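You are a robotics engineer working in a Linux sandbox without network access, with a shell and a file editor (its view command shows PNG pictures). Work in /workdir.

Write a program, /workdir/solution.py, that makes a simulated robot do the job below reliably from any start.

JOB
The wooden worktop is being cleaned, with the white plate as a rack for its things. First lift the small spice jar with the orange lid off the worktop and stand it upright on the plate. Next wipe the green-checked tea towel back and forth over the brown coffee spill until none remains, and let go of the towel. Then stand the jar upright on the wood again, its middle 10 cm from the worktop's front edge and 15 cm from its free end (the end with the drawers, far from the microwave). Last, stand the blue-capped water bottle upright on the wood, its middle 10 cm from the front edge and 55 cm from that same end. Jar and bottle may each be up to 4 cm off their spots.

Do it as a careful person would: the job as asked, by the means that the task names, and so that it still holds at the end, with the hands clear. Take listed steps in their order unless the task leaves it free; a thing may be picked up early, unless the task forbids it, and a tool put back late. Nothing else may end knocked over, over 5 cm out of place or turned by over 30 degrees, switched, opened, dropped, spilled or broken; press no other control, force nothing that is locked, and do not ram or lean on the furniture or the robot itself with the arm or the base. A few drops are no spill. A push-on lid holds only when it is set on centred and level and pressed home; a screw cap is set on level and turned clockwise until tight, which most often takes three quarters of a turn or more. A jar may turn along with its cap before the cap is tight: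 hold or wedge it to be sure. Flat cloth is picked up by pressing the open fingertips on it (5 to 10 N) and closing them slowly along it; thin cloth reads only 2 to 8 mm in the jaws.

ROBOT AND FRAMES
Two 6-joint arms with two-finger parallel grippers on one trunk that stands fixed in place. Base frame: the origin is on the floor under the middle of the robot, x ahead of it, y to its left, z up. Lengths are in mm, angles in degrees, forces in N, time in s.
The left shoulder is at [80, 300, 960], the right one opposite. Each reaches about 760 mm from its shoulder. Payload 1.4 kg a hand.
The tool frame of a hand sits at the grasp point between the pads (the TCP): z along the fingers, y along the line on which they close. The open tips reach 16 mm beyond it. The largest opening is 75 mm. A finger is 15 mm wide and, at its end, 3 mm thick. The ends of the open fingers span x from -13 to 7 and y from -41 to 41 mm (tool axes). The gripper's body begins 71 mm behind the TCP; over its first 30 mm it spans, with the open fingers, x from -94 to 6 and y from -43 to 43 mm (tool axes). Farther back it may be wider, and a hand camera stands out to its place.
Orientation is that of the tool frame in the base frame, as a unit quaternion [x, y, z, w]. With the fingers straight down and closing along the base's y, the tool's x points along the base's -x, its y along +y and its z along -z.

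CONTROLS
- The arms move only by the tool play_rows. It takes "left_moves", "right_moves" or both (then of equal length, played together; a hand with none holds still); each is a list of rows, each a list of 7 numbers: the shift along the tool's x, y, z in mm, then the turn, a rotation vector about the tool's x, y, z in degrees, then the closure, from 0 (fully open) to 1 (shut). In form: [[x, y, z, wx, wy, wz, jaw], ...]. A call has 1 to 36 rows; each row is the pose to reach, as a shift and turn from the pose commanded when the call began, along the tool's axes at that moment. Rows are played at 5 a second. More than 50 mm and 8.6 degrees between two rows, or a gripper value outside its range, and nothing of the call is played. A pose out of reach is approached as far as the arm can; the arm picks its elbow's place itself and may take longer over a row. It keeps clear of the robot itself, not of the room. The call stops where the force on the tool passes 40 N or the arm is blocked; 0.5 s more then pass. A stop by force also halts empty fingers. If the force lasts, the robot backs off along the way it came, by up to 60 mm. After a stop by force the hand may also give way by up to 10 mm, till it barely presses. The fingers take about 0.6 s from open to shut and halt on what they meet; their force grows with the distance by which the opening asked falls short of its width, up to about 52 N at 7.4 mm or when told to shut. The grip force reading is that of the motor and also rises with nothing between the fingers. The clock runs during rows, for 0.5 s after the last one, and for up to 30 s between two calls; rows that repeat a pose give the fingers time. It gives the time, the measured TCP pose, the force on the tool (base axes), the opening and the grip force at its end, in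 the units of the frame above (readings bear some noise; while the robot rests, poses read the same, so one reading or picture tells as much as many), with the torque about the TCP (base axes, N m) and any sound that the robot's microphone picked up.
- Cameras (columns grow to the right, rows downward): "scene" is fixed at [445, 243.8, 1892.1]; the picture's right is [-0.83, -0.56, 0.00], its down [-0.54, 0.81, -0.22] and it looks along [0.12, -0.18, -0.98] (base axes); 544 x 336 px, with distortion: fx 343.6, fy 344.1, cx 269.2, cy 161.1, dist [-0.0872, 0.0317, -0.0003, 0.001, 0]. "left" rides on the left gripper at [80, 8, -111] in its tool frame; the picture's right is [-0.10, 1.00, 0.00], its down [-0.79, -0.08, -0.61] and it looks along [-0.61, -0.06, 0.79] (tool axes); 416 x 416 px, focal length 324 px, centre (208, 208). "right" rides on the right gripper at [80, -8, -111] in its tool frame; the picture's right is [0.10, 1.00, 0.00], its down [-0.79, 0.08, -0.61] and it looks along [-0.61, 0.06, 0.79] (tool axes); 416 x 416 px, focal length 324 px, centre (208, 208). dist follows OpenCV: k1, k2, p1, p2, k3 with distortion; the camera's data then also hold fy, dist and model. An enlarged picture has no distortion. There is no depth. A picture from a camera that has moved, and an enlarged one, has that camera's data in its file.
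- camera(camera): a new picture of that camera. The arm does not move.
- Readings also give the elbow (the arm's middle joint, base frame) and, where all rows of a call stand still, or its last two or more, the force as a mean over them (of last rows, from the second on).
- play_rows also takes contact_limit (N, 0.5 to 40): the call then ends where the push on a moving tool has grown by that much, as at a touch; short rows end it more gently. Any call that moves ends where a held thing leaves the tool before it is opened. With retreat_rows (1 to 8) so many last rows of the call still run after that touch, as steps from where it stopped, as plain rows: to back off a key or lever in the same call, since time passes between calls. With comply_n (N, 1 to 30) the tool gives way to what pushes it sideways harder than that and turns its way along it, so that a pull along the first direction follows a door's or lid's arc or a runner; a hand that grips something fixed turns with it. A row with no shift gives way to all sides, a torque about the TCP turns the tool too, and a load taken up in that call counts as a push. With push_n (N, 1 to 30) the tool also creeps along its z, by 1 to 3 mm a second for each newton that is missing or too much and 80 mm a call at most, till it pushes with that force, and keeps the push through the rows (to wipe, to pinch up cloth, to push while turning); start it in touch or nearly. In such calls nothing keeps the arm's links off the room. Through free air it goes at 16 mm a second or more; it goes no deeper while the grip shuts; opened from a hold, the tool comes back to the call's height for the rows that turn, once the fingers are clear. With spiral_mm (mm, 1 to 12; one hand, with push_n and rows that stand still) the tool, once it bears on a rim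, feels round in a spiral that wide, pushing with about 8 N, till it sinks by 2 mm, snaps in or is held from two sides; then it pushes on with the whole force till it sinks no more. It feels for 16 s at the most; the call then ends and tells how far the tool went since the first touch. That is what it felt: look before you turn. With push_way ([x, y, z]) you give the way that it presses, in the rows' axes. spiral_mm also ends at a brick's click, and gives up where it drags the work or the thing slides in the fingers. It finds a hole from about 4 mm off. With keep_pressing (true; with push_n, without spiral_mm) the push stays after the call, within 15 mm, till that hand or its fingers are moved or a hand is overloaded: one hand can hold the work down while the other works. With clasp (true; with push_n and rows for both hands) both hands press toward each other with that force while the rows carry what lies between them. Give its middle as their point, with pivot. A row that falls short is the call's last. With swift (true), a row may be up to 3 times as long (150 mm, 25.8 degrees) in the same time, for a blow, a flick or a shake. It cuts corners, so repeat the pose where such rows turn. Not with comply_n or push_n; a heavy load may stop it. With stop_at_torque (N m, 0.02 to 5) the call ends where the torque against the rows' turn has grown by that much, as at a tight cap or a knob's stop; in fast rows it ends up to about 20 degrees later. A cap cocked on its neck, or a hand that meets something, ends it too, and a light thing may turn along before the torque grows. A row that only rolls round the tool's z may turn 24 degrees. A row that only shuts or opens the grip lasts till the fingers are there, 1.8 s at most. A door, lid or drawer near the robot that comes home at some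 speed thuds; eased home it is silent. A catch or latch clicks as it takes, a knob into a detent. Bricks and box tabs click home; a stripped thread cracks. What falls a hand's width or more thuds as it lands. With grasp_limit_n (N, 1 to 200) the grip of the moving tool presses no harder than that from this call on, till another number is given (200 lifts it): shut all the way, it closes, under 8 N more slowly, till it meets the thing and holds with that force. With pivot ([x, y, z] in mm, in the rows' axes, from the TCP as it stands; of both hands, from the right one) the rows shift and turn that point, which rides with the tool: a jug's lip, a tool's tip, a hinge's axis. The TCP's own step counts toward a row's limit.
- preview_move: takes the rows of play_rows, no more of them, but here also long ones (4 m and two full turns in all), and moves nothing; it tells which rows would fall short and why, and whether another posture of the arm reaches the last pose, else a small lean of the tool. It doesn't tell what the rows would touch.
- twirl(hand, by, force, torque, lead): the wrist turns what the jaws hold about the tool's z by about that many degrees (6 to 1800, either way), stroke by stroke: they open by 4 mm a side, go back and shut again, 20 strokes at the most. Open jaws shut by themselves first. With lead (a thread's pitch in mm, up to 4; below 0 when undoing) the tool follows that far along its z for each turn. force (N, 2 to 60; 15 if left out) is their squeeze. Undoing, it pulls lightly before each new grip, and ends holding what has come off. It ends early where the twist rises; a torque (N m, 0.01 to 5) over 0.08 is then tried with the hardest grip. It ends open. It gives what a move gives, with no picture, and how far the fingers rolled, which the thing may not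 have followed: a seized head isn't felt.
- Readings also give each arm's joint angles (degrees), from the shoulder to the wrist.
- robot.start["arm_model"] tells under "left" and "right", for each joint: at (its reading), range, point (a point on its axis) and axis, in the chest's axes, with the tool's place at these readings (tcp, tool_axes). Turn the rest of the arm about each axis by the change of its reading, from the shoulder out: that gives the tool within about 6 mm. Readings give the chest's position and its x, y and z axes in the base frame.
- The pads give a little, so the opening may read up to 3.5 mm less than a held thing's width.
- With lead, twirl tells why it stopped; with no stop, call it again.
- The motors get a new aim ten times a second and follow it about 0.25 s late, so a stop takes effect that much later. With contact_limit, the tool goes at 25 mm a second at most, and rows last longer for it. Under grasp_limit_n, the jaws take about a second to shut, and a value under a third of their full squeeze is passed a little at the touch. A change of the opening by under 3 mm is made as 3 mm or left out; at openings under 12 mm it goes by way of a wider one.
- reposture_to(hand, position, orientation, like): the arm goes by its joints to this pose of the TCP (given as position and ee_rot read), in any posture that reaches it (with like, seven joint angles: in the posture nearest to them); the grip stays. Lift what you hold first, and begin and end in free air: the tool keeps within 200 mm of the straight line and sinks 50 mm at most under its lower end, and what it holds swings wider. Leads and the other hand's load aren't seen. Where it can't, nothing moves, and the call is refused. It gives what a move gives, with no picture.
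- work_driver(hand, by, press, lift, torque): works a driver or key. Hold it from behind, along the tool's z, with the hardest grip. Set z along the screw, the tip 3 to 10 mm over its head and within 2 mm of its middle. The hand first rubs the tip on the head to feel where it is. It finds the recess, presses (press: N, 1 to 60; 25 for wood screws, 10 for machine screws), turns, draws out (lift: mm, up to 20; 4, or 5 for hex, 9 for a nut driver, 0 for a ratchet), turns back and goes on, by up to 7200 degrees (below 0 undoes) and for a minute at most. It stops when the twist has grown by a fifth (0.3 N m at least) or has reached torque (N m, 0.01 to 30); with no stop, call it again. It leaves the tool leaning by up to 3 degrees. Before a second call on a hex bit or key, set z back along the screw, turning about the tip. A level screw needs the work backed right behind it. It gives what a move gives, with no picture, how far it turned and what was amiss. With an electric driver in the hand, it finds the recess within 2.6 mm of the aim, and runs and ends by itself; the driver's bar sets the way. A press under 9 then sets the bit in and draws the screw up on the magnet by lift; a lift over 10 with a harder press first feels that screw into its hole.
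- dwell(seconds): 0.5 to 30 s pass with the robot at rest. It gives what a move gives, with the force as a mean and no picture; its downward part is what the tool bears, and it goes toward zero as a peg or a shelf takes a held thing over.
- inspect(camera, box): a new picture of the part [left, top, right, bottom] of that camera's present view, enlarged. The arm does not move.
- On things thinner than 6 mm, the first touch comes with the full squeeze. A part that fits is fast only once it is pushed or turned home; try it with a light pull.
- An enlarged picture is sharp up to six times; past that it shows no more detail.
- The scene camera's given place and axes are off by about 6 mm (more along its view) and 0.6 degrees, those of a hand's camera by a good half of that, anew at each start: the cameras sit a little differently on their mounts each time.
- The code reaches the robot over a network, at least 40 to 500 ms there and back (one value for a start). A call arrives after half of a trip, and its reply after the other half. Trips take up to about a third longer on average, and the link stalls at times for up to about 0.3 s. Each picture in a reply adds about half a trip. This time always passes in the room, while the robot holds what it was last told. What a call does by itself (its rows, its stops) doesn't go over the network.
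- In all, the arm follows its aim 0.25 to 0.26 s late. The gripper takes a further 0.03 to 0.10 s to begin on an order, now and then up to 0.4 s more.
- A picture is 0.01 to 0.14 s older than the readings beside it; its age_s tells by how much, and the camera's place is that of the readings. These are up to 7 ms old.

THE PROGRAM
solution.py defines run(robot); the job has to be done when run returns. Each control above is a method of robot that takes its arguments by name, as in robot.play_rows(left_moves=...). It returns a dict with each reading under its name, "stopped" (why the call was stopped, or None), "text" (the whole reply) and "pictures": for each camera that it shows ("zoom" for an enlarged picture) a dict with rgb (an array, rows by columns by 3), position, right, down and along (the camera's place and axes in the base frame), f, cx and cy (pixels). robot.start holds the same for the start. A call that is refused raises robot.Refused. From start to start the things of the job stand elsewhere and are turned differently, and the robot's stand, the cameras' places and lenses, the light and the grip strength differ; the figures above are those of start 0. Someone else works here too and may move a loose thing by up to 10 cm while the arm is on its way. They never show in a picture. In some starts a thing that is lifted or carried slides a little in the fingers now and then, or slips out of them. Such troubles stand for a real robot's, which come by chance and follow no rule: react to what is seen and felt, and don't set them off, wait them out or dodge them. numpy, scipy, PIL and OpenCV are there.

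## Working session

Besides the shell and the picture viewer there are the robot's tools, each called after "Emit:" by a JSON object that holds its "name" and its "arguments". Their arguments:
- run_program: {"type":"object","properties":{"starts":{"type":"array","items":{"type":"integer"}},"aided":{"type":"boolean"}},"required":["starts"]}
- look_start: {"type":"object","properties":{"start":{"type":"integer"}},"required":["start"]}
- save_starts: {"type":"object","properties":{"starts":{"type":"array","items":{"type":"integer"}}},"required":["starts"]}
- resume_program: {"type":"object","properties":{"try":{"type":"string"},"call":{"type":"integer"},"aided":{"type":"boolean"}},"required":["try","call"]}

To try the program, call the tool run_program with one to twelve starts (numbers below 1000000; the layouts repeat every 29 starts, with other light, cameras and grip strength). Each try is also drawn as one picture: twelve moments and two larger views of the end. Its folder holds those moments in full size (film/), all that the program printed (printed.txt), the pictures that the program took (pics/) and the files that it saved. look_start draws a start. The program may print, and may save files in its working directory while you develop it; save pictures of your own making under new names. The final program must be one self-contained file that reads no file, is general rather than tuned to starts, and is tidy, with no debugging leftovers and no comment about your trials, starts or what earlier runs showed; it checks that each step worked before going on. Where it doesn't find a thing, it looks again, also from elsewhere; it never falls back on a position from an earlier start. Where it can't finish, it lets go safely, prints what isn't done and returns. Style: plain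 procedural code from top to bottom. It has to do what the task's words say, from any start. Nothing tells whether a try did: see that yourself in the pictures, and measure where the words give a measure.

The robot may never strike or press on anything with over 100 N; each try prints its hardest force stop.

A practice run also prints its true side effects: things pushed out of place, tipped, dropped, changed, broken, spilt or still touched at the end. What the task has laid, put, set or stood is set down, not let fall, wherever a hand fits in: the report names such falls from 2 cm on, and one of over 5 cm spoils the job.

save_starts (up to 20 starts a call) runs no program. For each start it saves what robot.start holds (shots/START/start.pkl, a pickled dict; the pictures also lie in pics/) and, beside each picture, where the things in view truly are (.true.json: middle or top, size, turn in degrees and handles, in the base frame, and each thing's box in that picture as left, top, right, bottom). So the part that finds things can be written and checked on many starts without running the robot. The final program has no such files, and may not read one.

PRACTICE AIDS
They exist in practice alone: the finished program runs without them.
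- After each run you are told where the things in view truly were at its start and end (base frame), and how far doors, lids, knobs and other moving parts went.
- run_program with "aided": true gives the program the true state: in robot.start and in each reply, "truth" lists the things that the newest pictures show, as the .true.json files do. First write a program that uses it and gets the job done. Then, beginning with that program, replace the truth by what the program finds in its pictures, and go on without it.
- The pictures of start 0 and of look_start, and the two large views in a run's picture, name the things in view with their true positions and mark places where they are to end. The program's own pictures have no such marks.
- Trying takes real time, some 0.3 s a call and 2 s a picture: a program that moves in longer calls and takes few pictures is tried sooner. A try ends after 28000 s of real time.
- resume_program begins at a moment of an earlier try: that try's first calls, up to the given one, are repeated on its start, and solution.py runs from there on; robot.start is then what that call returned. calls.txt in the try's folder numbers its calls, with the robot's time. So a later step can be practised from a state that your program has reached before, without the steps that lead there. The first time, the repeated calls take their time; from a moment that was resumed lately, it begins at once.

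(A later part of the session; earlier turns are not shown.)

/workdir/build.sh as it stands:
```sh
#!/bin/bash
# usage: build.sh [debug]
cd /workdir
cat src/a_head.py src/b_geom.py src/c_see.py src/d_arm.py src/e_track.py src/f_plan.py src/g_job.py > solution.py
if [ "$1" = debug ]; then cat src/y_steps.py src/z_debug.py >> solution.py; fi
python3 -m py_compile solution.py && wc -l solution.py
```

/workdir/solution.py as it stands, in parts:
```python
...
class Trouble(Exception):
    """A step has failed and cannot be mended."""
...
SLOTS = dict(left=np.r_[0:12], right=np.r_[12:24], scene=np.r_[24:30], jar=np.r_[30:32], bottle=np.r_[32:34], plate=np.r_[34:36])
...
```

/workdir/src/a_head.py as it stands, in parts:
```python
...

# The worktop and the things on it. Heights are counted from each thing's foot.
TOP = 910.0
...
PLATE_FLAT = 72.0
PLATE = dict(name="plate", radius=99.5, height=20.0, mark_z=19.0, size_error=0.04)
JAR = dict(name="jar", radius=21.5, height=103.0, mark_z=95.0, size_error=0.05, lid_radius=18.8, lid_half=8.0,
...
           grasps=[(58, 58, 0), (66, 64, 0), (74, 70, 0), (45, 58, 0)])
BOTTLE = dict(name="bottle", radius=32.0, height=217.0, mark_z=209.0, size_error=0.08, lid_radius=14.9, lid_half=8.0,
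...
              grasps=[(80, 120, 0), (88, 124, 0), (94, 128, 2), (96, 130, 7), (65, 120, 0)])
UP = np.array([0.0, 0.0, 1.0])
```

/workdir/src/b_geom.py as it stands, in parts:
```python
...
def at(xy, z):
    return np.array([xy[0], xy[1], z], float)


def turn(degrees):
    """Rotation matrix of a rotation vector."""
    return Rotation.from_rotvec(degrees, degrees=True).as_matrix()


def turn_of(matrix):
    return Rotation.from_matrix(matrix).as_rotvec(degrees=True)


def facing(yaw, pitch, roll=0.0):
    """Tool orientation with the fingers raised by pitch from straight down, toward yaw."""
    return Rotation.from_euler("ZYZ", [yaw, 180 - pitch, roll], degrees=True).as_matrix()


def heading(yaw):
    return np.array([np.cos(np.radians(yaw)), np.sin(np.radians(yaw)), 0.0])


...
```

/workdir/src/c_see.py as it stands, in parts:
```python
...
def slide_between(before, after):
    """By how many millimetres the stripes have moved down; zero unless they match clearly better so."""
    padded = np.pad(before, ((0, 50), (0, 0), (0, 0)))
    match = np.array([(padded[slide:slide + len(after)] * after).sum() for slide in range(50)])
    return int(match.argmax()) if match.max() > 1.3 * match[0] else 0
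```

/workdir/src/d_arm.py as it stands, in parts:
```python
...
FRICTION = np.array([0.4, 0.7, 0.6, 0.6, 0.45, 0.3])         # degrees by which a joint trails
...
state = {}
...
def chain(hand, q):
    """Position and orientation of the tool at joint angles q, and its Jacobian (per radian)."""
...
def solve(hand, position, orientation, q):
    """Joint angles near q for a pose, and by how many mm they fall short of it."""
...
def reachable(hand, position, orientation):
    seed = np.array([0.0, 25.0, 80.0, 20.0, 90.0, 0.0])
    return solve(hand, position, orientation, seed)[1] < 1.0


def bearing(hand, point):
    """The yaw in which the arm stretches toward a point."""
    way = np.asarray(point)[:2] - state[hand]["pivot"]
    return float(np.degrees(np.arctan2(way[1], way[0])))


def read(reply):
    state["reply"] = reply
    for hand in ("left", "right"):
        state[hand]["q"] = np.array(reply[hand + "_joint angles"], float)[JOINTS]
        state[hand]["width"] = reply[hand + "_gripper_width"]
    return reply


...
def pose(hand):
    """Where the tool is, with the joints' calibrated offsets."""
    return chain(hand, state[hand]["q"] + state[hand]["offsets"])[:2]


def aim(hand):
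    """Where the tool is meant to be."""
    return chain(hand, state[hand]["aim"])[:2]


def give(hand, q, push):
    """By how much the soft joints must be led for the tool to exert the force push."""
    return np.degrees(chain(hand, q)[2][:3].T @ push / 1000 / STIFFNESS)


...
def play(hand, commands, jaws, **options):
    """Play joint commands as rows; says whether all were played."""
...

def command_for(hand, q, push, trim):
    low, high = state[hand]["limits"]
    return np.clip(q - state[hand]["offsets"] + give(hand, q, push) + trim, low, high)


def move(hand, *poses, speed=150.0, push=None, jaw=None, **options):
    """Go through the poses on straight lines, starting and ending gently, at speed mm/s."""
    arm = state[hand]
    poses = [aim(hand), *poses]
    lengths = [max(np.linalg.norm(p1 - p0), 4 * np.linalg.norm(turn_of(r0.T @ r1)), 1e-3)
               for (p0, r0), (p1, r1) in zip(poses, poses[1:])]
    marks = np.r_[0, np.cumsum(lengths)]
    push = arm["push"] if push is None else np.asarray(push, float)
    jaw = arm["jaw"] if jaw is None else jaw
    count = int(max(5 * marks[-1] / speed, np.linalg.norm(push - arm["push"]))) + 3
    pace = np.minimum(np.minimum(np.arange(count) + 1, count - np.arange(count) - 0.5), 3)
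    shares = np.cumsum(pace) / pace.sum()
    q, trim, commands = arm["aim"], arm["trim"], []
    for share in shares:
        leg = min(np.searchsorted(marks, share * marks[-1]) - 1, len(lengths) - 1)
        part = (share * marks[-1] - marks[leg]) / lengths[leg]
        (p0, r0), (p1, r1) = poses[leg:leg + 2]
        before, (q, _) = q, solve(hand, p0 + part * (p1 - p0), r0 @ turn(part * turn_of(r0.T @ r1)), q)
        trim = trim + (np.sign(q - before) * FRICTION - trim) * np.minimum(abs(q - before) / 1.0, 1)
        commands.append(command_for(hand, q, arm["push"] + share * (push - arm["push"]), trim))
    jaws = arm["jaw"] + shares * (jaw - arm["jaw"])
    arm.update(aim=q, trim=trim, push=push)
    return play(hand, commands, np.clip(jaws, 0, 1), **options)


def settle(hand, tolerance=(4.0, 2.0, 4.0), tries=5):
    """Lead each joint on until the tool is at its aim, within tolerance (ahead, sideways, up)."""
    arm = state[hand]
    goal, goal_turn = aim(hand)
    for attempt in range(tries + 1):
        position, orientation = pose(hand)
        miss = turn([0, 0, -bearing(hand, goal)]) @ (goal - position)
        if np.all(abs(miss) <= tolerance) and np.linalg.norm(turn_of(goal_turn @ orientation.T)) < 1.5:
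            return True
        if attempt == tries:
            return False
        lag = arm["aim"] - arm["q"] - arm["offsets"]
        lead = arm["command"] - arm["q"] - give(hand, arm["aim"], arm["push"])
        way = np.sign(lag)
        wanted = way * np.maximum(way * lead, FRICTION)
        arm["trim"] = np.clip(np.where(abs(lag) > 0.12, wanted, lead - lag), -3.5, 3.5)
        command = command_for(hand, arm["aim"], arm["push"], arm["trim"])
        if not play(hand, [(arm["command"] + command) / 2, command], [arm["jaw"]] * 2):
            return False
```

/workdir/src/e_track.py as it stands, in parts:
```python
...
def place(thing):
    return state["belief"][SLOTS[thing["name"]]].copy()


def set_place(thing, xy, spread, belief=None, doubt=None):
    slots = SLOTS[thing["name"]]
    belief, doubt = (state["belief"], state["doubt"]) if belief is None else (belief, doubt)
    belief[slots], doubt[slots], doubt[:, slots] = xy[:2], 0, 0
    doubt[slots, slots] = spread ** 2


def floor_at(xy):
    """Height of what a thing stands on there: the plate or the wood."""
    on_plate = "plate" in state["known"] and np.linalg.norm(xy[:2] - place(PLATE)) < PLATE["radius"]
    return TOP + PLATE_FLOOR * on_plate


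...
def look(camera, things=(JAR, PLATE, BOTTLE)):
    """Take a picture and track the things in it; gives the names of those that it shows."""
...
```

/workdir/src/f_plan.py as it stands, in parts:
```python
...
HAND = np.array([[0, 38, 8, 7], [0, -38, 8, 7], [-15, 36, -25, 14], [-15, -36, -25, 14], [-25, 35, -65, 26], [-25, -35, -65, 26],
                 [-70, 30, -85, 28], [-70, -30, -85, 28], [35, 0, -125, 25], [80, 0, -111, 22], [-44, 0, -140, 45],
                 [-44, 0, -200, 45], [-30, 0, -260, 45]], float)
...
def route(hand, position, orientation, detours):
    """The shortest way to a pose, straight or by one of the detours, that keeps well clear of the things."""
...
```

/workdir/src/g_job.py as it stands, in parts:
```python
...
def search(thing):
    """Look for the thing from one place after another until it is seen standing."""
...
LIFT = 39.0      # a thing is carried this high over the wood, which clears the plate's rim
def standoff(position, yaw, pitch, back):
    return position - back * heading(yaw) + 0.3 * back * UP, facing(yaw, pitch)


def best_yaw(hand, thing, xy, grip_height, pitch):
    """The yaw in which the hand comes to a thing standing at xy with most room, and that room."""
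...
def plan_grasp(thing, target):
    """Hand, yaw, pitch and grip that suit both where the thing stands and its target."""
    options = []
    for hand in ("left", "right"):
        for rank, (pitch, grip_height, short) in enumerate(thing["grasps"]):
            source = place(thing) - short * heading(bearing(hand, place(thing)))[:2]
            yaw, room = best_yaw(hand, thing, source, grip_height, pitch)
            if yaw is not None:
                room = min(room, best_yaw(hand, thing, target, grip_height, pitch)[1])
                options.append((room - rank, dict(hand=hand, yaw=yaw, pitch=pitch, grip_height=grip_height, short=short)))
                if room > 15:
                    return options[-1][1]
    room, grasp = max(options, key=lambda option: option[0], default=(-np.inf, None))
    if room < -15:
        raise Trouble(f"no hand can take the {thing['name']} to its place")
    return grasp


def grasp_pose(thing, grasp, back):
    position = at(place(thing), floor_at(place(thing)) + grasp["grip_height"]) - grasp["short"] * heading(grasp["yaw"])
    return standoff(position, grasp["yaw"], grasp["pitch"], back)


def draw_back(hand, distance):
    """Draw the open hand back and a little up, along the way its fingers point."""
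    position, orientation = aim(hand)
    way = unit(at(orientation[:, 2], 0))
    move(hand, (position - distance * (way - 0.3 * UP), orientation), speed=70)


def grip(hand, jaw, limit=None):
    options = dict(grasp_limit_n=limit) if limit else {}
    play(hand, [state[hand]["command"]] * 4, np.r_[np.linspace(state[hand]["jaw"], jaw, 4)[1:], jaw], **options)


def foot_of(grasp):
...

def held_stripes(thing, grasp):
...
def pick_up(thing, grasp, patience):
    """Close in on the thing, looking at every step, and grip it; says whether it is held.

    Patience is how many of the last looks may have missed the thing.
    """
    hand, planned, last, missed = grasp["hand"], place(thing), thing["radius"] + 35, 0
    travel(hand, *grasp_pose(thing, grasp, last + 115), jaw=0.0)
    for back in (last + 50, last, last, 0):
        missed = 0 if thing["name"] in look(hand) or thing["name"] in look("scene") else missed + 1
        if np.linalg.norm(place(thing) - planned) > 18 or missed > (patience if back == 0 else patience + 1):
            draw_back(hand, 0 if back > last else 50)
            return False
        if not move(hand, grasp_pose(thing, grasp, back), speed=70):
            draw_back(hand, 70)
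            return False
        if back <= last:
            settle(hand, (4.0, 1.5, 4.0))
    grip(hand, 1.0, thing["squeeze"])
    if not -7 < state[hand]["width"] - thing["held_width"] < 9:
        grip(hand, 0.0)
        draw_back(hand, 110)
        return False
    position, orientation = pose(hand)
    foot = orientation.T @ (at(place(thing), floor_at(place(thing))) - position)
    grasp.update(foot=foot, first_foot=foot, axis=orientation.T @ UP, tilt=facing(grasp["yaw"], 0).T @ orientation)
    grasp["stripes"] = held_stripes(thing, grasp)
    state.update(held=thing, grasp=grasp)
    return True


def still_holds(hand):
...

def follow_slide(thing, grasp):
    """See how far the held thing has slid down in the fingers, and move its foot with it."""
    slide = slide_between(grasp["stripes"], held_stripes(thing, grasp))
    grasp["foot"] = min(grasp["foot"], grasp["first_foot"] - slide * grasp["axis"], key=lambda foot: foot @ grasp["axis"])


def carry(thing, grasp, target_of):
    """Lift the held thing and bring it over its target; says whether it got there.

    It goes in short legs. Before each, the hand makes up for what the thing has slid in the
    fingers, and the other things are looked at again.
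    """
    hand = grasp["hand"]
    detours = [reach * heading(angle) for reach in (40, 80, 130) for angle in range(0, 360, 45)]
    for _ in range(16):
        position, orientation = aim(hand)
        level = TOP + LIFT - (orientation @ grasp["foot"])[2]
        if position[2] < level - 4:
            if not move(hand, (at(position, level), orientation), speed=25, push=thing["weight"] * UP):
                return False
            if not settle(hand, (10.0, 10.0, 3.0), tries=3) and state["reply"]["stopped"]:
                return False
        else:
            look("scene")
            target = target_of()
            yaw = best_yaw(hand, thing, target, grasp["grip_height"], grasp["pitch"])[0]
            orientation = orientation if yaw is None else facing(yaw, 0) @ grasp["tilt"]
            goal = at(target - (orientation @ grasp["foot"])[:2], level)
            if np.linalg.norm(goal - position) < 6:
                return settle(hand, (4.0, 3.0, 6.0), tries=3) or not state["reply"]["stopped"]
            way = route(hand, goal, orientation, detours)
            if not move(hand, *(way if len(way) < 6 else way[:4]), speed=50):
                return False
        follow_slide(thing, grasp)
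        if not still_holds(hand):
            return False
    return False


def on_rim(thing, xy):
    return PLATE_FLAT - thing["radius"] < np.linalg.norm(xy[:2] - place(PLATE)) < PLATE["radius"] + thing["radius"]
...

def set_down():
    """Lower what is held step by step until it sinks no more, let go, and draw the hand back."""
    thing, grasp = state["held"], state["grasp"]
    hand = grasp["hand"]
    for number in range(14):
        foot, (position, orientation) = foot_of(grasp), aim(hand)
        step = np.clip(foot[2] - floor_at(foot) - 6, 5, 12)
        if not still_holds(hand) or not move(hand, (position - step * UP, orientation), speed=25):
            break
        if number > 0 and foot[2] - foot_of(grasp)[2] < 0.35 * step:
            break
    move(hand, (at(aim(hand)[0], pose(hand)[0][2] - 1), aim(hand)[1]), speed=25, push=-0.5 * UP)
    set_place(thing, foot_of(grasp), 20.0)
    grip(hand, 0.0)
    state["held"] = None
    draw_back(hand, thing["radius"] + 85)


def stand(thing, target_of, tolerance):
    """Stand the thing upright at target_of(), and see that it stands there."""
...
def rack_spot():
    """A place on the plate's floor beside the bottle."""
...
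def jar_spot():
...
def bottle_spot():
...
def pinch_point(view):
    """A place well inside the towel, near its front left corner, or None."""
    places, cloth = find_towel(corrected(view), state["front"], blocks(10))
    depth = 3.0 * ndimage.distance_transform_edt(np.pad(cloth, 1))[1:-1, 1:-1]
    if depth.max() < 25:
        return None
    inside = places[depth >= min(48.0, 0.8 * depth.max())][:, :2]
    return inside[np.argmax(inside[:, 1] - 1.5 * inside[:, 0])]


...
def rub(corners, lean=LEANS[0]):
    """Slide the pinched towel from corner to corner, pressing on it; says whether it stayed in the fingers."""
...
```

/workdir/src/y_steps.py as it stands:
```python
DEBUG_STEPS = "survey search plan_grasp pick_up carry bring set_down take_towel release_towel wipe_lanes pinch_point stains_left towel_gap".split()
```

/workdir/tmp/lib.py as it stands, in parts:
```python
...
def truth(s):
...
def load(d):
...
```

View /workdir/tmp/v.png

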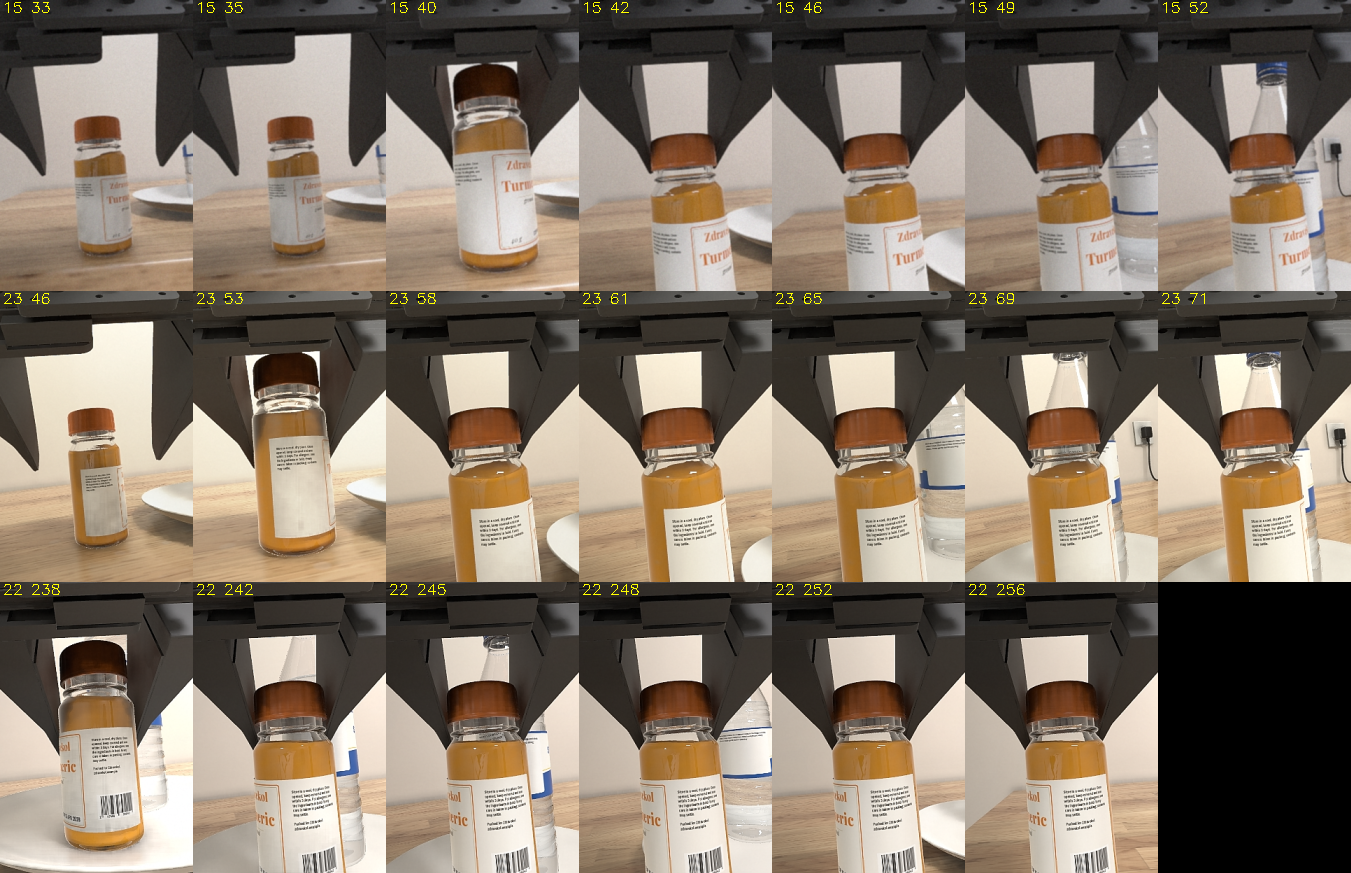

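```bash
cd /workdir && sed -n 1,3p runs/014_start9/calls.txt | cut -c1-200; cat > tmp/settles.py <<'EOF'
import sys,re,numpy as np
E=[];T=[];F=0
for d in sys.argv[1:]:
    prev=None
    for l in open(d+'/log.txt'):
        m=re.search(r'^\s*([\d.]+)\s+mv l (\w+) aim \[(.*?)\] err \[(.*?)\]',l)
        if not m: continue
        t=float(m[1]); a=m[3].split(); e=np.array(m[4].split(),float)
        if prev and prev[1]==a and m[2]!='None' and t>prev[0]:
            E.append(e); T.append(t-prev[0]); F+=m[2]=='False'
            if abs(e).max()>6: print(d,t,m[2],e)
        prev=(t,a)
E=abs(np.array(E)); print(len(E),'settles that moved; failed',F,'mean time %.1f'%np.mean(T),'err p50/90/99',np.percentile(E,[50,90,99],axis=0).round(1).tolist())
EOF
python3 tmp/settles.py runs/013_start* runs/014_start*
```

```text
1 0.2 s camera
2 3.9 s play_rows
3 7.3 s play_rows
runs/013_start4 259.6 False [2.5 0.7 6.2]
runs/014_start16 297.2 False [  0.8  -3.9 -21.6]
runs/014_start25 276.3 False [  0.2   1.3 -28.9]
179 settles that moved; failed 24 mean time 2.4 err p50/90/99 [[0.7, 1.1, 1.3], [1.6, 2.1, 3.7], [2.7, 3.7, 9.6]]
```

```bash
cd /workdir && awk '$1>262 && $1<290' runs/014_start25/log.txt | cut -c1-170 | grep -v "look \|slide"; echo;  awk '$1>285 && $1<305' runs/014_start16/log.txt | cut -c1-170 | grep -v "look \|slide"; ls runs/014_start25
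```

```text
 262.3    mv l True aim [ 728.3  156.7 1060.1] err [ 0.1  1.4 -3.8] [ 0.1  0.5 -0.1] F [-1.6, 0.1, -1.2] w 74.6 0.0  
 264.8    mv l True aim [ 793.5  142.7 1040. ] err [ 0.1  2.4 -5.7] [ 0.3  1.  -0.1] F [-11.4, 1.9, -0.8] w 74.6 0.1  
 268.0    mv l True aim [ 793.5  142.7 1040. ] err [ 0.4 -1.2 -0.4] [-0.1 -0.4 -0.2] F [-2.4, 0.8, -2.4] w 74.6 0.0  
 270.2    mv l None aim [ 793.5  142.7 1040. ] err [ 0.3 -1.5  2.7] [-0.1 -0.6  0. ] F [8.2, -1.9, -0.4] w 55.0 22.4  
 270.2 < pick_up True
 270.2 > bring bottle {'hand': 'left', 'yaw': -12.1, 'pitch': 88, 'grip_height': 124, 'short': 0} 
 270.2 > carry bottle {'hand': 'left', 'yaw': -12.1, 'pitch': 88, 'grip_height': 124, 'short': 0} 
 273.1    mv l True aim [ 791.   143.2 1074.8] err [-0.5 -2.5 -9.2] [ 0.5  0.9 -0.1] F [-0.9, 0.9, -4.5] w 55.0 22.2  
 276.3    mv l False aim [ 791.   143.2 1074.8] err [  0.2   1.3 -28.9] [ 0.8  3.7 -0.1] F [-7.3, 1.6, -3.8] w 55.0 22.7  
 279.7    mv l True aim [ 737.2   88.5 1075.1] err [ 0.8 -2.9  4.6] [-0.1 -1.1 -0.4] F [8.4, -2.3, -3.6] w 55.0 22.4  
 282.9    mv l True aim [ 683.3   33.7 1075.4] err [ 0.6 -3.1  6.3] [-0.4 -1.4 -0.5] F [7.4, -2.5, -4.1] w 55.0 22.9  
 286.1    mv l True aim [ 629.5  -21.2 1075.7] err [ 0.2 -2.4  4.8] [-0.3 -1.2 -0.3] F [6.9, -4.4, -3.9] w 55.0 22.9  
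 286.1    mv l True aim [ 629.5  -21.1 1075.7] err [ 0.2 -2.4  4.8] [-0.3 -1.2 -0.3] F [6.9, -4.4, -3.9] w 55.0 22.9  
 286.1 < carry True
 286.1 < bring None
 286.1 > set_down
 288.2    mv l True aim [ 629.5  -21.1 1063.7] err [-0.6 -2.  11.4] [-0.7 -1.8 -0.3] F [3.4, -1.8, -3.0] w 55.0 22.6  
 289.9    mv l True aim [ 629.5  -21.1 1051.7] err [-1.9 -1.3 16.7] [-0.8 -1.9 -0.3] F [1.2, -1.2, -1.7] w 55.0 22.2  

 288.9    mv l True aim [ 775.3   41.6 1044. ] err [-0.9 -1.2  0.6] [0.1 0.1 0.2] F [6.9, -2.9, -0.6] w 75.0 0.0  
 291.0    mv l None aim [ 775.3   41.6 1044. ] err [-1.1 -0.7  1.5] [0.3 0.4 0.3] F [4.7, -1.0, -0.2] w 55.5 23.0  
 291.0 < pick_up True
 291.0 > bring bottle {'hand': 'left', 'yaw': -19.9, 'pitch': 94, 'grip_height': 128, 'short': 2} 
 291.0 > carry bottle {'hand': 'left', 'yaw': -19.9, 'pitch': 94, 'grip_height': 128, 'short': 2} 
 293.9    mv l True aim [ 773.    42.4 1077.8] err [  0.6  -2.4 -15.5] [0.7 1.4 0.3] F [10.8, -3.9, -5.3] w 55.4 22.8  
 297.2    mv l False aim [ 773.    42.4 1077.8] err [  0.8  -3.9 -21.6] [ 0.7  1.5 -0.5] F [-6.9, 2.5, -5.8] w 55.4 23.1  
 300.6    mv l True aim [ 722.1  -16.  1078. ] err [-1.  -3.2  4. ] [-0.4 -1.1 -0.6] F [9.4, -3.8, -3.2] w 55.4 23.1  
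 304.0    mv l True aim [ 671.2  -74.6 1078.3] err [-0.9 -3.2  5.5] [-0.5 -1.  -0.4] F [7.8, -4.0, -3.9] w 55.4 23.0  
calls.txt
film
film.png
log.txt
pics
printed.txt
solution.py
views.pkl
```

```bash
cd /workdir && python3 - <<'EOF'
s=open('src/d_arm.py').read()
old=s[s.index('def command_for('):s.index('def move(')]
s=s.replace(old,'''def command_for(hand, q, push, trim):
    """The joint command that takes the arm to q and makes it push; at a joint's limit, the nearest one."""
    low, high = state[hand]["limits"]
    command = q - state[hand]["offsets"] + give(hand, q, push) + trim
    return command if np.all((low <= command) & (command <= high)) else solve(hand, *chain(hand, command)[:2], command)[0]


''')
old=s[s.index('def settle('):]
s=s.replace(old,'''def settle(hand, tolerance, tries=6):
    """Lead each joint on until the tool is at its aim, within tolerance (ahead, sideways, up).

    A joint that sticks, or has to turn back, gets a little more. Says whether nothing stopped the arm.
    """
    arm = state[hand]
    goal, goal_turn = aim(hand)
    went = arm["trim"]
    for _ in range(tries):
        position, orientation = pose(hand)
        miss = turn([0, 0, -bearing(hand, goal)]) @ (goal - position)
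        if np.all(abs(miss) <= tolerance) and np.linalg.norm(turn_of(goal_turn @ orientation.T)) < 1.5:
            break
        before, lag = arm["q"], arm["aim"] - arm["q"] - arm["offsets"]
        arm["trim"] = arm["trim"] + (abs(lag) > 0.1) * (lag + (lag * went <= 0) * np.sign(lag) * 0.7 * FRICTION)
        command = command_for(hand, arm["aim"], arm["push"], arm["trim"])
        if not play(hand, [(arm["command"] + command) / 2, command], [arm["jaw"]] * 2):
            return False
        went = (arm["q"] - before) * (abs(arm["q"] - before) > 0.05)
    return True
''')
open('src/d_arm.py','w').write(s)

s=open('src/g_job.py').read()
old=s[s.index('def follow_slide('):s.index('def set_down(')]
s=s.replace(old,'''def follow_slide(thing, grasp):
    """See how far the held thing has slid down in the fingers, and move its foot with it."""
    slide = slide_between(grasp["stripes"], held_stripes(thing, grasp))
    grasp["foot"] = min(grasp["foot"], grasp["first_foot"] - slide * grasp["axis"], key=lambda foot: foot @ grasp["axis"])
    return np.linalg.norm(grasp["foot"] - grasp["first_foot"])


def on_rim(thing, xy):
    return PLATE_FLAT - thing["radius"] < np.linalg.norm(xy[:2] - place(PLATE)) < PLATE["radius"] + thing["radius"] + 3


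def carry(thing, grasp, target_of):
    """Lift the held thing and bring it over its target; says whether it got there.

    It goes in short legs. Before each, the hand makes up for what the thing has slid in the
    fingers, and the other things are looked at again. A long slide ends it over level ground.
    """
    hand = grasp["hand"]
    detours = [reach * heading(angle) for reach in (40, 80, 130) for angle in range(0, 360, 45)]
    for _ in range(20):
        position, orientation = aim(hand)
        level = TOP + LIFT - (orientation @ grasp["foot"])[2]
        if position[2] < level - 4 or pose(hand)[0][2] < level - 8:
            going = (move(hand, (at(position, level), orientation), speed=25, push=thing["weight"] * UP)
                     and settle(hand, (10.0, 10.0, 4.0), tries=4))
        else:
            look("scene")
            target = target_of()
            yaw = best_yaw(hand, thing, target, grasp["grip_height"], grasp["pitch"])[0]
            orientation = orientation if yaw is None else facing(yaw, 0) @ grasp["tilt"]
            goal = at(target - (orientation @ grasp["foot"])[:2], level)
            if np.linalg.norm(goal - position) < 6:
                return settle(hand, (4.0, 3.0, 7.0), tries=4)
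            way = route(hand, goal, orientation, detours)
            going = move(hand, *(way if len(way) < 6 else way[:4]), speed=50)
        if not going or not still_holds(hand) or follow_slide(thing, grasp) > 18 and not on_rim(thing, foot_of(grasp)):
            return False
    return False


def bring(thing, grasp, target_of):
    """Carry the thing to its target; should it slip onto the plate's rim, to level ground near by."""
    ends = [place(thing), target_of()]
    for _ in range(3):
        if carry(thing, grasp, target_of) or not still_holds(grasp["hand"]):
            return
        foot = foot_of(grasp)
        rests_on = TOP + PLATE["height"] - 5 if on_rim(thing, foot) else floor_at(foot)
        grasp["foot"] = grasp["foot"] - max(foot[2] - rests_on, 0) * grasp["axis"]
        if not on_rim(thing, foot):
            return
        target_of = min(ends, key=lambda end: np.linalg.norm(end - foot[:2])).copy


''')
s=s.replace('''        if not move(hand, grasp_pose(thing, grasp, back), speed=70):
            draw_back(hand, 70)
            return False
        if back <= last:
            settle(hand, (4.0, 1.5, 4.0))
''','''        if not (move(hand, grasp_pose(thing, grasp, back), speed=70) and (back > last or settle(hand, (4.0, 1.5, 4.0)))):
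            draw_back(hand, 70)
            return False
''')
s=s.replace('''    return inside[np.argmax(inside[:, 1] - 1.5 * inside[:, 0])]''','''    too_far = np.maximum(np.linalg.norm(inside - state["right"]["pivot"], axis=1) - 625, 0)
    return inside[np.argmax(inside[:, 1] - 1.5 * inside[:, 0] - 10 * too_far)]''')
open('src/g_job.py','w').write(s)
EOF
./build.sh debug
cat > tmp/tplan.py <<'EOF'
exec(open('tmp/lib.py').read())
D,V,_=load('runs/014_start9'); print(state['left']['pivot'],state['right']['pivot'])
rng=np.random.default_rng(int(sys.argv[1])); state['known']={'jar','bottle','plate'}
from collections import Counter
C=Counter()
def tryplan(tag,th,tg,s):
    try:
        g=plan_grasp(th,tg); C[tag,g['hand']]+=1
    except Trouble:
        C[tag,'FAIL']+=1; print(s,tag,'fail',place(JAR),place(BOTTLE),place(PLATE),tg,flush=True)
for s in range(29):
    T=truth(s); state.update(front=T['front'],end=T['end'])
    def reset():
        for th in(JAR,BOTTLE,PLATE): set_place(th,T[th['name']],3)
    if len(sys.argv)>2:
        reset(); tryplan('rack',JAR,rack_spot(),s); set_place(JAR,rack_spot(),3); tryplan('back',JAR,jar_spot(),s); set_place(JAR,jar_spot(),3); tryplan('bottle',BOTTLE,bottle_spot(),s); continue
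    d=rng.uniform(40,100)*heading(rng.uniform(0,360))[:2]
    reset(); j=T['jar']+d
    if np.linalg.norm(j-T['plate'])>125 and j[0]>T['front']+25 and j[1]<T['end']-25:
        set_place(JAR,j,3); tryplan('jar moved',JAR,rack_spot(),s)
    reset(); p=T['plate']+d
    if np.linalg.norm(p-T['jar'])>125 and p[0]>T['front']+70:
        set_place(PLATE,p,3); set_place(BOTTLE,T['bottle']+d,3); tryplan('plate moved, rack',JAR,rack_spot(),s); set_place(JAR,jar_spot(),3); tryplan('plate moved, bottle',BOTTLE,bottle_spot(),s)
print(C)
EOF
nproc; (python3 tmp/tplan.py 0 all > tmp/o0.txt &  python3 tmp/tplan.py 1 > tmp/o1.txt & python3 tmp/tplan.py 2 > tmp/o2.txt & wait); cat tmp/o0.txt tmp/o1.txt tmp/o2.txt
```

```text
1287 solution.py
2
[ 60.  300.1] [  60.  -299.9]
Counter({('rack', 'left'): 29, ('back', 'left'): 29, ('bottle', 'left'): 29})
[ 60.  300.1] [  60.  -299.9]
0 plate moved, rack fail [583. 183.] [854.3  68.3] [829.3  88.3] [796.  112.2]
0 plate moved, bottle fail [630. 330.] [854.3  68.3] [829.3  88.3] [630. -70.]
4 plate moved, bottle fail [630. 330.] [814.9 102.6] [789.9 122.6] [630. -70.]
6 plate moved, bottle fail [630. 330.] [813.3  32. ] [788.3  52. ] [630. -70.]
20 plate moved, bottle fail [580. 380.] [803.2  77.3] [778.2  97.3] [580. -20.]
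25 plate moved, bottle fail [630. 380.] [811.7  61.2] [786.7  81.2] [630. -20.]
27 plate moved, bottle fail [580. 280.] [820.9  65.2] [795.9  85.2] [ 580. -120.]
Counter({('plate moved, rack', 'left'): 22, ('jar moved', 'left'): 17, ('plate moved, bottle', 'left'): 16, ('plate moved, bottle', 'FAIL'): 6, ('plate moved, rack', 'FAIL'): 1, ('plate moved, bottle', 'right'): 1})
[ 60.  300.1] [  60.  -299.9]
16 plate moved, rack fail [607. 148.] [817.2 -25.6] [792.2  -5.6] [759.2  18.8]
16 plate moved, bottle fail [630. 280.] [817.2 -25.6] [792.2  -5.6] [ 630. -120.]
27 plate moved, rack fail [586. 136.] [838.2  29.6] [813.2  49.6] [780.1  73.7]
27 plate moved, bottle fail [580. 280.] [838.2  29.6] [813.2  49.6] [ 580. -120.]
Counter({('plate moved, rack', 'left'): 23, ('plate moved, bottle', 'left'): 23, ('jar moved', 'left'): 14, ('plate moved, rack', 'FAIL'): 2, ('plate moved, bottle', 'FAIL'): 2})
```

```bash
cd /workdir && cat > tmp/treach.py <<'EOF'
exec(open('tmp/lib.py').read())
D,V,_=load('runs/014_start9')
print(state['left']['model']['range'])
r=sorted([(round(np.linalg.norm(truth(s)['bottle']-state['left']['pivot'])),round(np.linalg.norm(truth(s)['bottle']-state['right']['pivot'])),s) for s in range(29)])[::-1]; print(r[:10])
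for pitch,h in ((80,120),(88,124),(94,128),(96,130),(100,132),(96,124),(100,124),(104,130)):
    R=700
    while reachable('left',at(state['left']['pivot']+[R,0],916+h),facing(0,pitch)) and reachable('left',at(state['left']['pivot']+[R,0],936+h),facing(0,pitch)): R+=1
    p=at([R,0],916+h); c=p+facing(0,pitch)@HAND[:,:3].T[:,9]; print(pitch,h,R-1,'camera z over top',(c[2]-910-22).round())
for pitch,h in ((58,58),(66,64),(74,70),(80,76)):
    R=600
    while reachable('left',at(state['left']['pivot']+[R,0],916+h),facing(0,pitch)) and reachable('left',at(state['left']['pivot']+[R,0],936+h),facing(0,pitch)): R+=1
    p=at([R,0],916+h); c=p+facing(0,pitch)@HAND[:,:3].T[:,9]; print(pitch,h,R-1,'camera z over top',(c[2]-910-22).round())
EOF
python3 tmp/treach.py
```

```text
[[-148.0, 173.0], [-88.0, 118.0], [0.0, 0.0], [2.0, 175.0], [-88.0, 88.0], [2.0, 178.0], [-118.0, 118.0]]
[(768, 836, 6), (762, 793, 27), (757, 825, 0), (756, 824, 9), (756, 787, 16), (750, 855, 25), (742, 812, 8), (737, 843, 2), (735, 766, 10), (725, 758, 13)]
80 120 733 camera z over top 44.0
88 124 752 camera z over top 32.0
94 128 762 camera z over top 24.0
96 130 765 camera z over top 23.0
100 132 769 camera z over top 18.0
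96 124 766 camera z over top 17.0
100 124 770 camera z over top 10.0
104 130 772 camera z over top 10.0
58 58 677 camera z over top 33.0
66 64 707 camera z over top 20.0
74 70 732 camera z over top 8.0
80 76 747 camera z over top 0.0
```

```bash
cd /workdir && python3 - <<'EOF'
s=open('src/a_head.py').read()
old=s[s.index('# The worktop and the things on it.'):s.index('UP = np')]
s=s.replace(old,'''# The worktop and the things on it. Heights are counted from each thing's foot. mark_z is the height
# of the lid's middle or of the rim, and printed the span of heights in which a slide shows. A grasp
# is the fingers' pitch, their height, and how far beyond the arm's reach the thing may seem to stand.
TOP = 910.0
TOP_THICKNESS = 40.0
PLATE_FLOOR = 6.0
PLATE_FLAT = 72.0
PLATE = dict(name="plate", radius=99.5, height=20.0, mark_z=19.0, size_error=0.04)
JAR = dict(name="jar", radius=21.5, height=103.0, mark_z=95.0, size_error=0.05, lid_radius=18.8, lid_half=8.0,
           weight=1.2, squeeze=35.0, held_width=42.0, printed=(-5, 100),
           grasps=[(58, 58, 0), (66, 64, 0), (74, 70, 0), (45, 58, 0), (74, 70, 20)])
BOTTLE = dict(name="bottle", radius=32.0, height=217.0, mark_z=209.0, size_error=0.08, lid_radius=14.9, lid_half=8.0,
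              weight=5.0, squeeze=26.0, held_width=56.0, printed=(45, 140),
              grasps=[(80, 120, 0), (88, 124, 0), (94, 128, 2), (65, 120, 0), (97, 130, 30)])

''')
open('src/a_head.py','w').write(s)
s=open('src/g_job.py').read()
s=s.replace('''pitch=pitch, grip_height=grip_height, short=short)))''','''pitch=pitch, grip_height=grip_height)))''')
s=s.replace('''enumerate(thing["grasps"]):
            source = place(thing) - short * heading''','''enumerate(thing["grasps"]):
            source = place(thing) - beyond * heading''').replace("for rank, (pitch, grip_height, short) in","for rank, (pitch, grip_height, beyond) in")
old=s[s.index('def grasp_pose('):s.index('def draw_back(')]
s=s.replace(old,'''def grasp_pose(thing, grasp, back):
    """The pose that far back from the grasp; where the arm's reach ends, the grasp is a little short."""
    middle, way = at(place(thing), floor_at(place(thing)) + grasp["grip_height"]), heading(grasp["yaw"])
    orientation = facing(grasp["yaw"], grasp["pitch"])
    for short in range(0, 40 if back else 15, 2):
        if reachable(grasp["hand"], middle - short * way + 20 * UP, orientation):
            return standoff(middle - short * way, grasp["yaw"], grasp["pitch"], back)
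    raise Trouble(f"the {thing['name']} stands out of reach")


''')
open('src/g_job.py','w').write(s)
EOF
./build.sh debug; sed -n '/^def pick_up/,/^def still_holds/p' solution.py
```

```text
1294 solution.py
def pick_up(thing, grasp, patience):
    """Close in on the thing, looking at every step, and grip it; says whether it is held.

    Patience is how many of the last looks may have missed the thing.
    """
    hand, planned, last, missed = grasp["hand"], place(thing), thing["radius"] + 35, 0
    travel(hand, *grasp_pose(thing, grasp, last + 115), jaw=0.0)
    for back in (last + 50, last, last, 0):
        missed = 0 if thing["name"] in look(hand) or thing["name"] in look("scene") else missed + 1
        if np.linalg.norm(place(thing) - planned) > 18 or missed > (patience if back == 0 else patience + 1):
            draw_back(hand, 0 if back > last else 50)
            return False
        if not (move(hand, grasp_pose(thing, grasp, back), speed=70) and (back > last or settle(hand, (4.0, 1.5, 4.0)))):
            draw_back(hand, 70)
            return False
    grip(hand, 1.0, thing["squeeze"])
    if not -7 < state[hand]["width"] - thing["held_width"] < 9:
        grip(hand, 0.0)
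        draw_back(hand, 110)
        return False
    position, orientation = pose(hand)
    foot = orientation.T @ (at(place(thing), floor_at(place(thing))) - position)
    grasp.update(foot=foot, first_foot=foot, axis=orientation.T @ UP, tilt=facing(grasp["yaw"], 0).T @ orientation)
    grasp["stripes"] = held_stripes(thing, grasp)
    state.update(held=thing, grasp=grasp)
    return True


def still_holds(hand):
```

```bash
cd /workdir && python3 - <<'EOF'
s=open('src/g_job.py').read()
old=s[s.index('def grasp_pose('):s.index('def draw_back(')]
s=s.replace(old,'''def shortfall(thing, grasp):
    """How far short of the thing's middle the arm's reach ends."""
    middle = at(place(thing), floor_at(place(thing)) + grasp["grip_height"] + 20)
    way, orientation = heading(grasp["yaw"]), facing(grasp["yaw"], grasp["pitch"])
    return next((short for short in range(0, 40, 2) if reachable(grasp["hand"], middle - short * way, orientation)), 40)


def grasp_pose(thing, grasp, back):
    middle = at(place(thing), floor_at(place(thing)) + grasp["grip_height"])
    return standoff(middle - shortfall(thing, grasp) * heading(grasp["yaw"]), grasp["yaw"], grasp["pitch"], back)


''')
s=s.replace('''        if np.linalg.norm(place(thing) - planned) > 18 or missed > (patience if back == 0 else patience + 1):
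''','''        too_far = back == 0 and shortfall(thing, grasp) > 0.42 * thing["radius"]
        if np.linalg.norm(place(thing) - planned) > 18 or missed > patience + (back > 0) or too_far:
''')
open('src/g_job.py','w').write(s)
open('src/x_emulate.py','w').write('''

# ---- emulated troubles: the program's own belief or actions are spoilt, to exercise its recovery
RNG = np.random.default_rng()
DONE = {}
_pick_up = pick_up
def pick_up(thing, grasp, patience):
    key = (thing["name"], bool(floor_at(place(thing)) > TOP))
    if key not in DONE:
        DONE[key] = 1
        shift = RNG.uniform(50, 100) * heading(RNG.uniform(0, 360))[:2]
        for other in ((JAR,) if not key[1] else (PLATE, BOTTLE, JAR) if thing is JAR else (PLATE, BOTTLE)):
            state["belief"][SLOTS[other["name"]]] += shift
        print("emul", state["reply"]["time"], key, shift)
        try:
            grasp.update(plan_grasp(thing, place(thing)))
        except Trouble:
            pass
    return _pick_up(thing, grasp, patience)
_wipe_lanes = wipe_lanes
def wipe_lanes(stains):
    DONE["round"] = DONE.get("round", 0) + 1
    if DONE["round"] == 1:
        rub([(stains[:, 0].min() - 10, stains[:, 1].min() - 55), (stains[:, 0].min() - 10, stains[:, 1].mean())])
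        grip("right", 0.0); move("right", (aim("right")[0] + 25 * UP, aim("right")[1]), push=np.zeros(3)); grip("right", 1.0)
        print("emul", state["reply"]["time"], "towel lost")
        return rub([(stains[:, 0].min() - 10, stains[:, 1].min() - 15)])
    if DONE["round"] == 2:
        return rub([(stains[:, 0].min() - 10, stains[:, 1].min() - 55), (stains[:, 0].min() - 10, stains[:, 1].max()), (stains[:, 0].min() - 10, stains[:, 1].min() - 55)])
    return _wipe_lanes(stains)
''')
EOF
sed -i 's|^python3 -m py_compile|if [ "$1" = emul ]; then cat src/y_steps.py src/z_debug.py src/x_emulate.py >> solution.py; fi\npython3 -m py_compile|' build.sh && ./build.sh emul
```

```text
1327 solution.py
```

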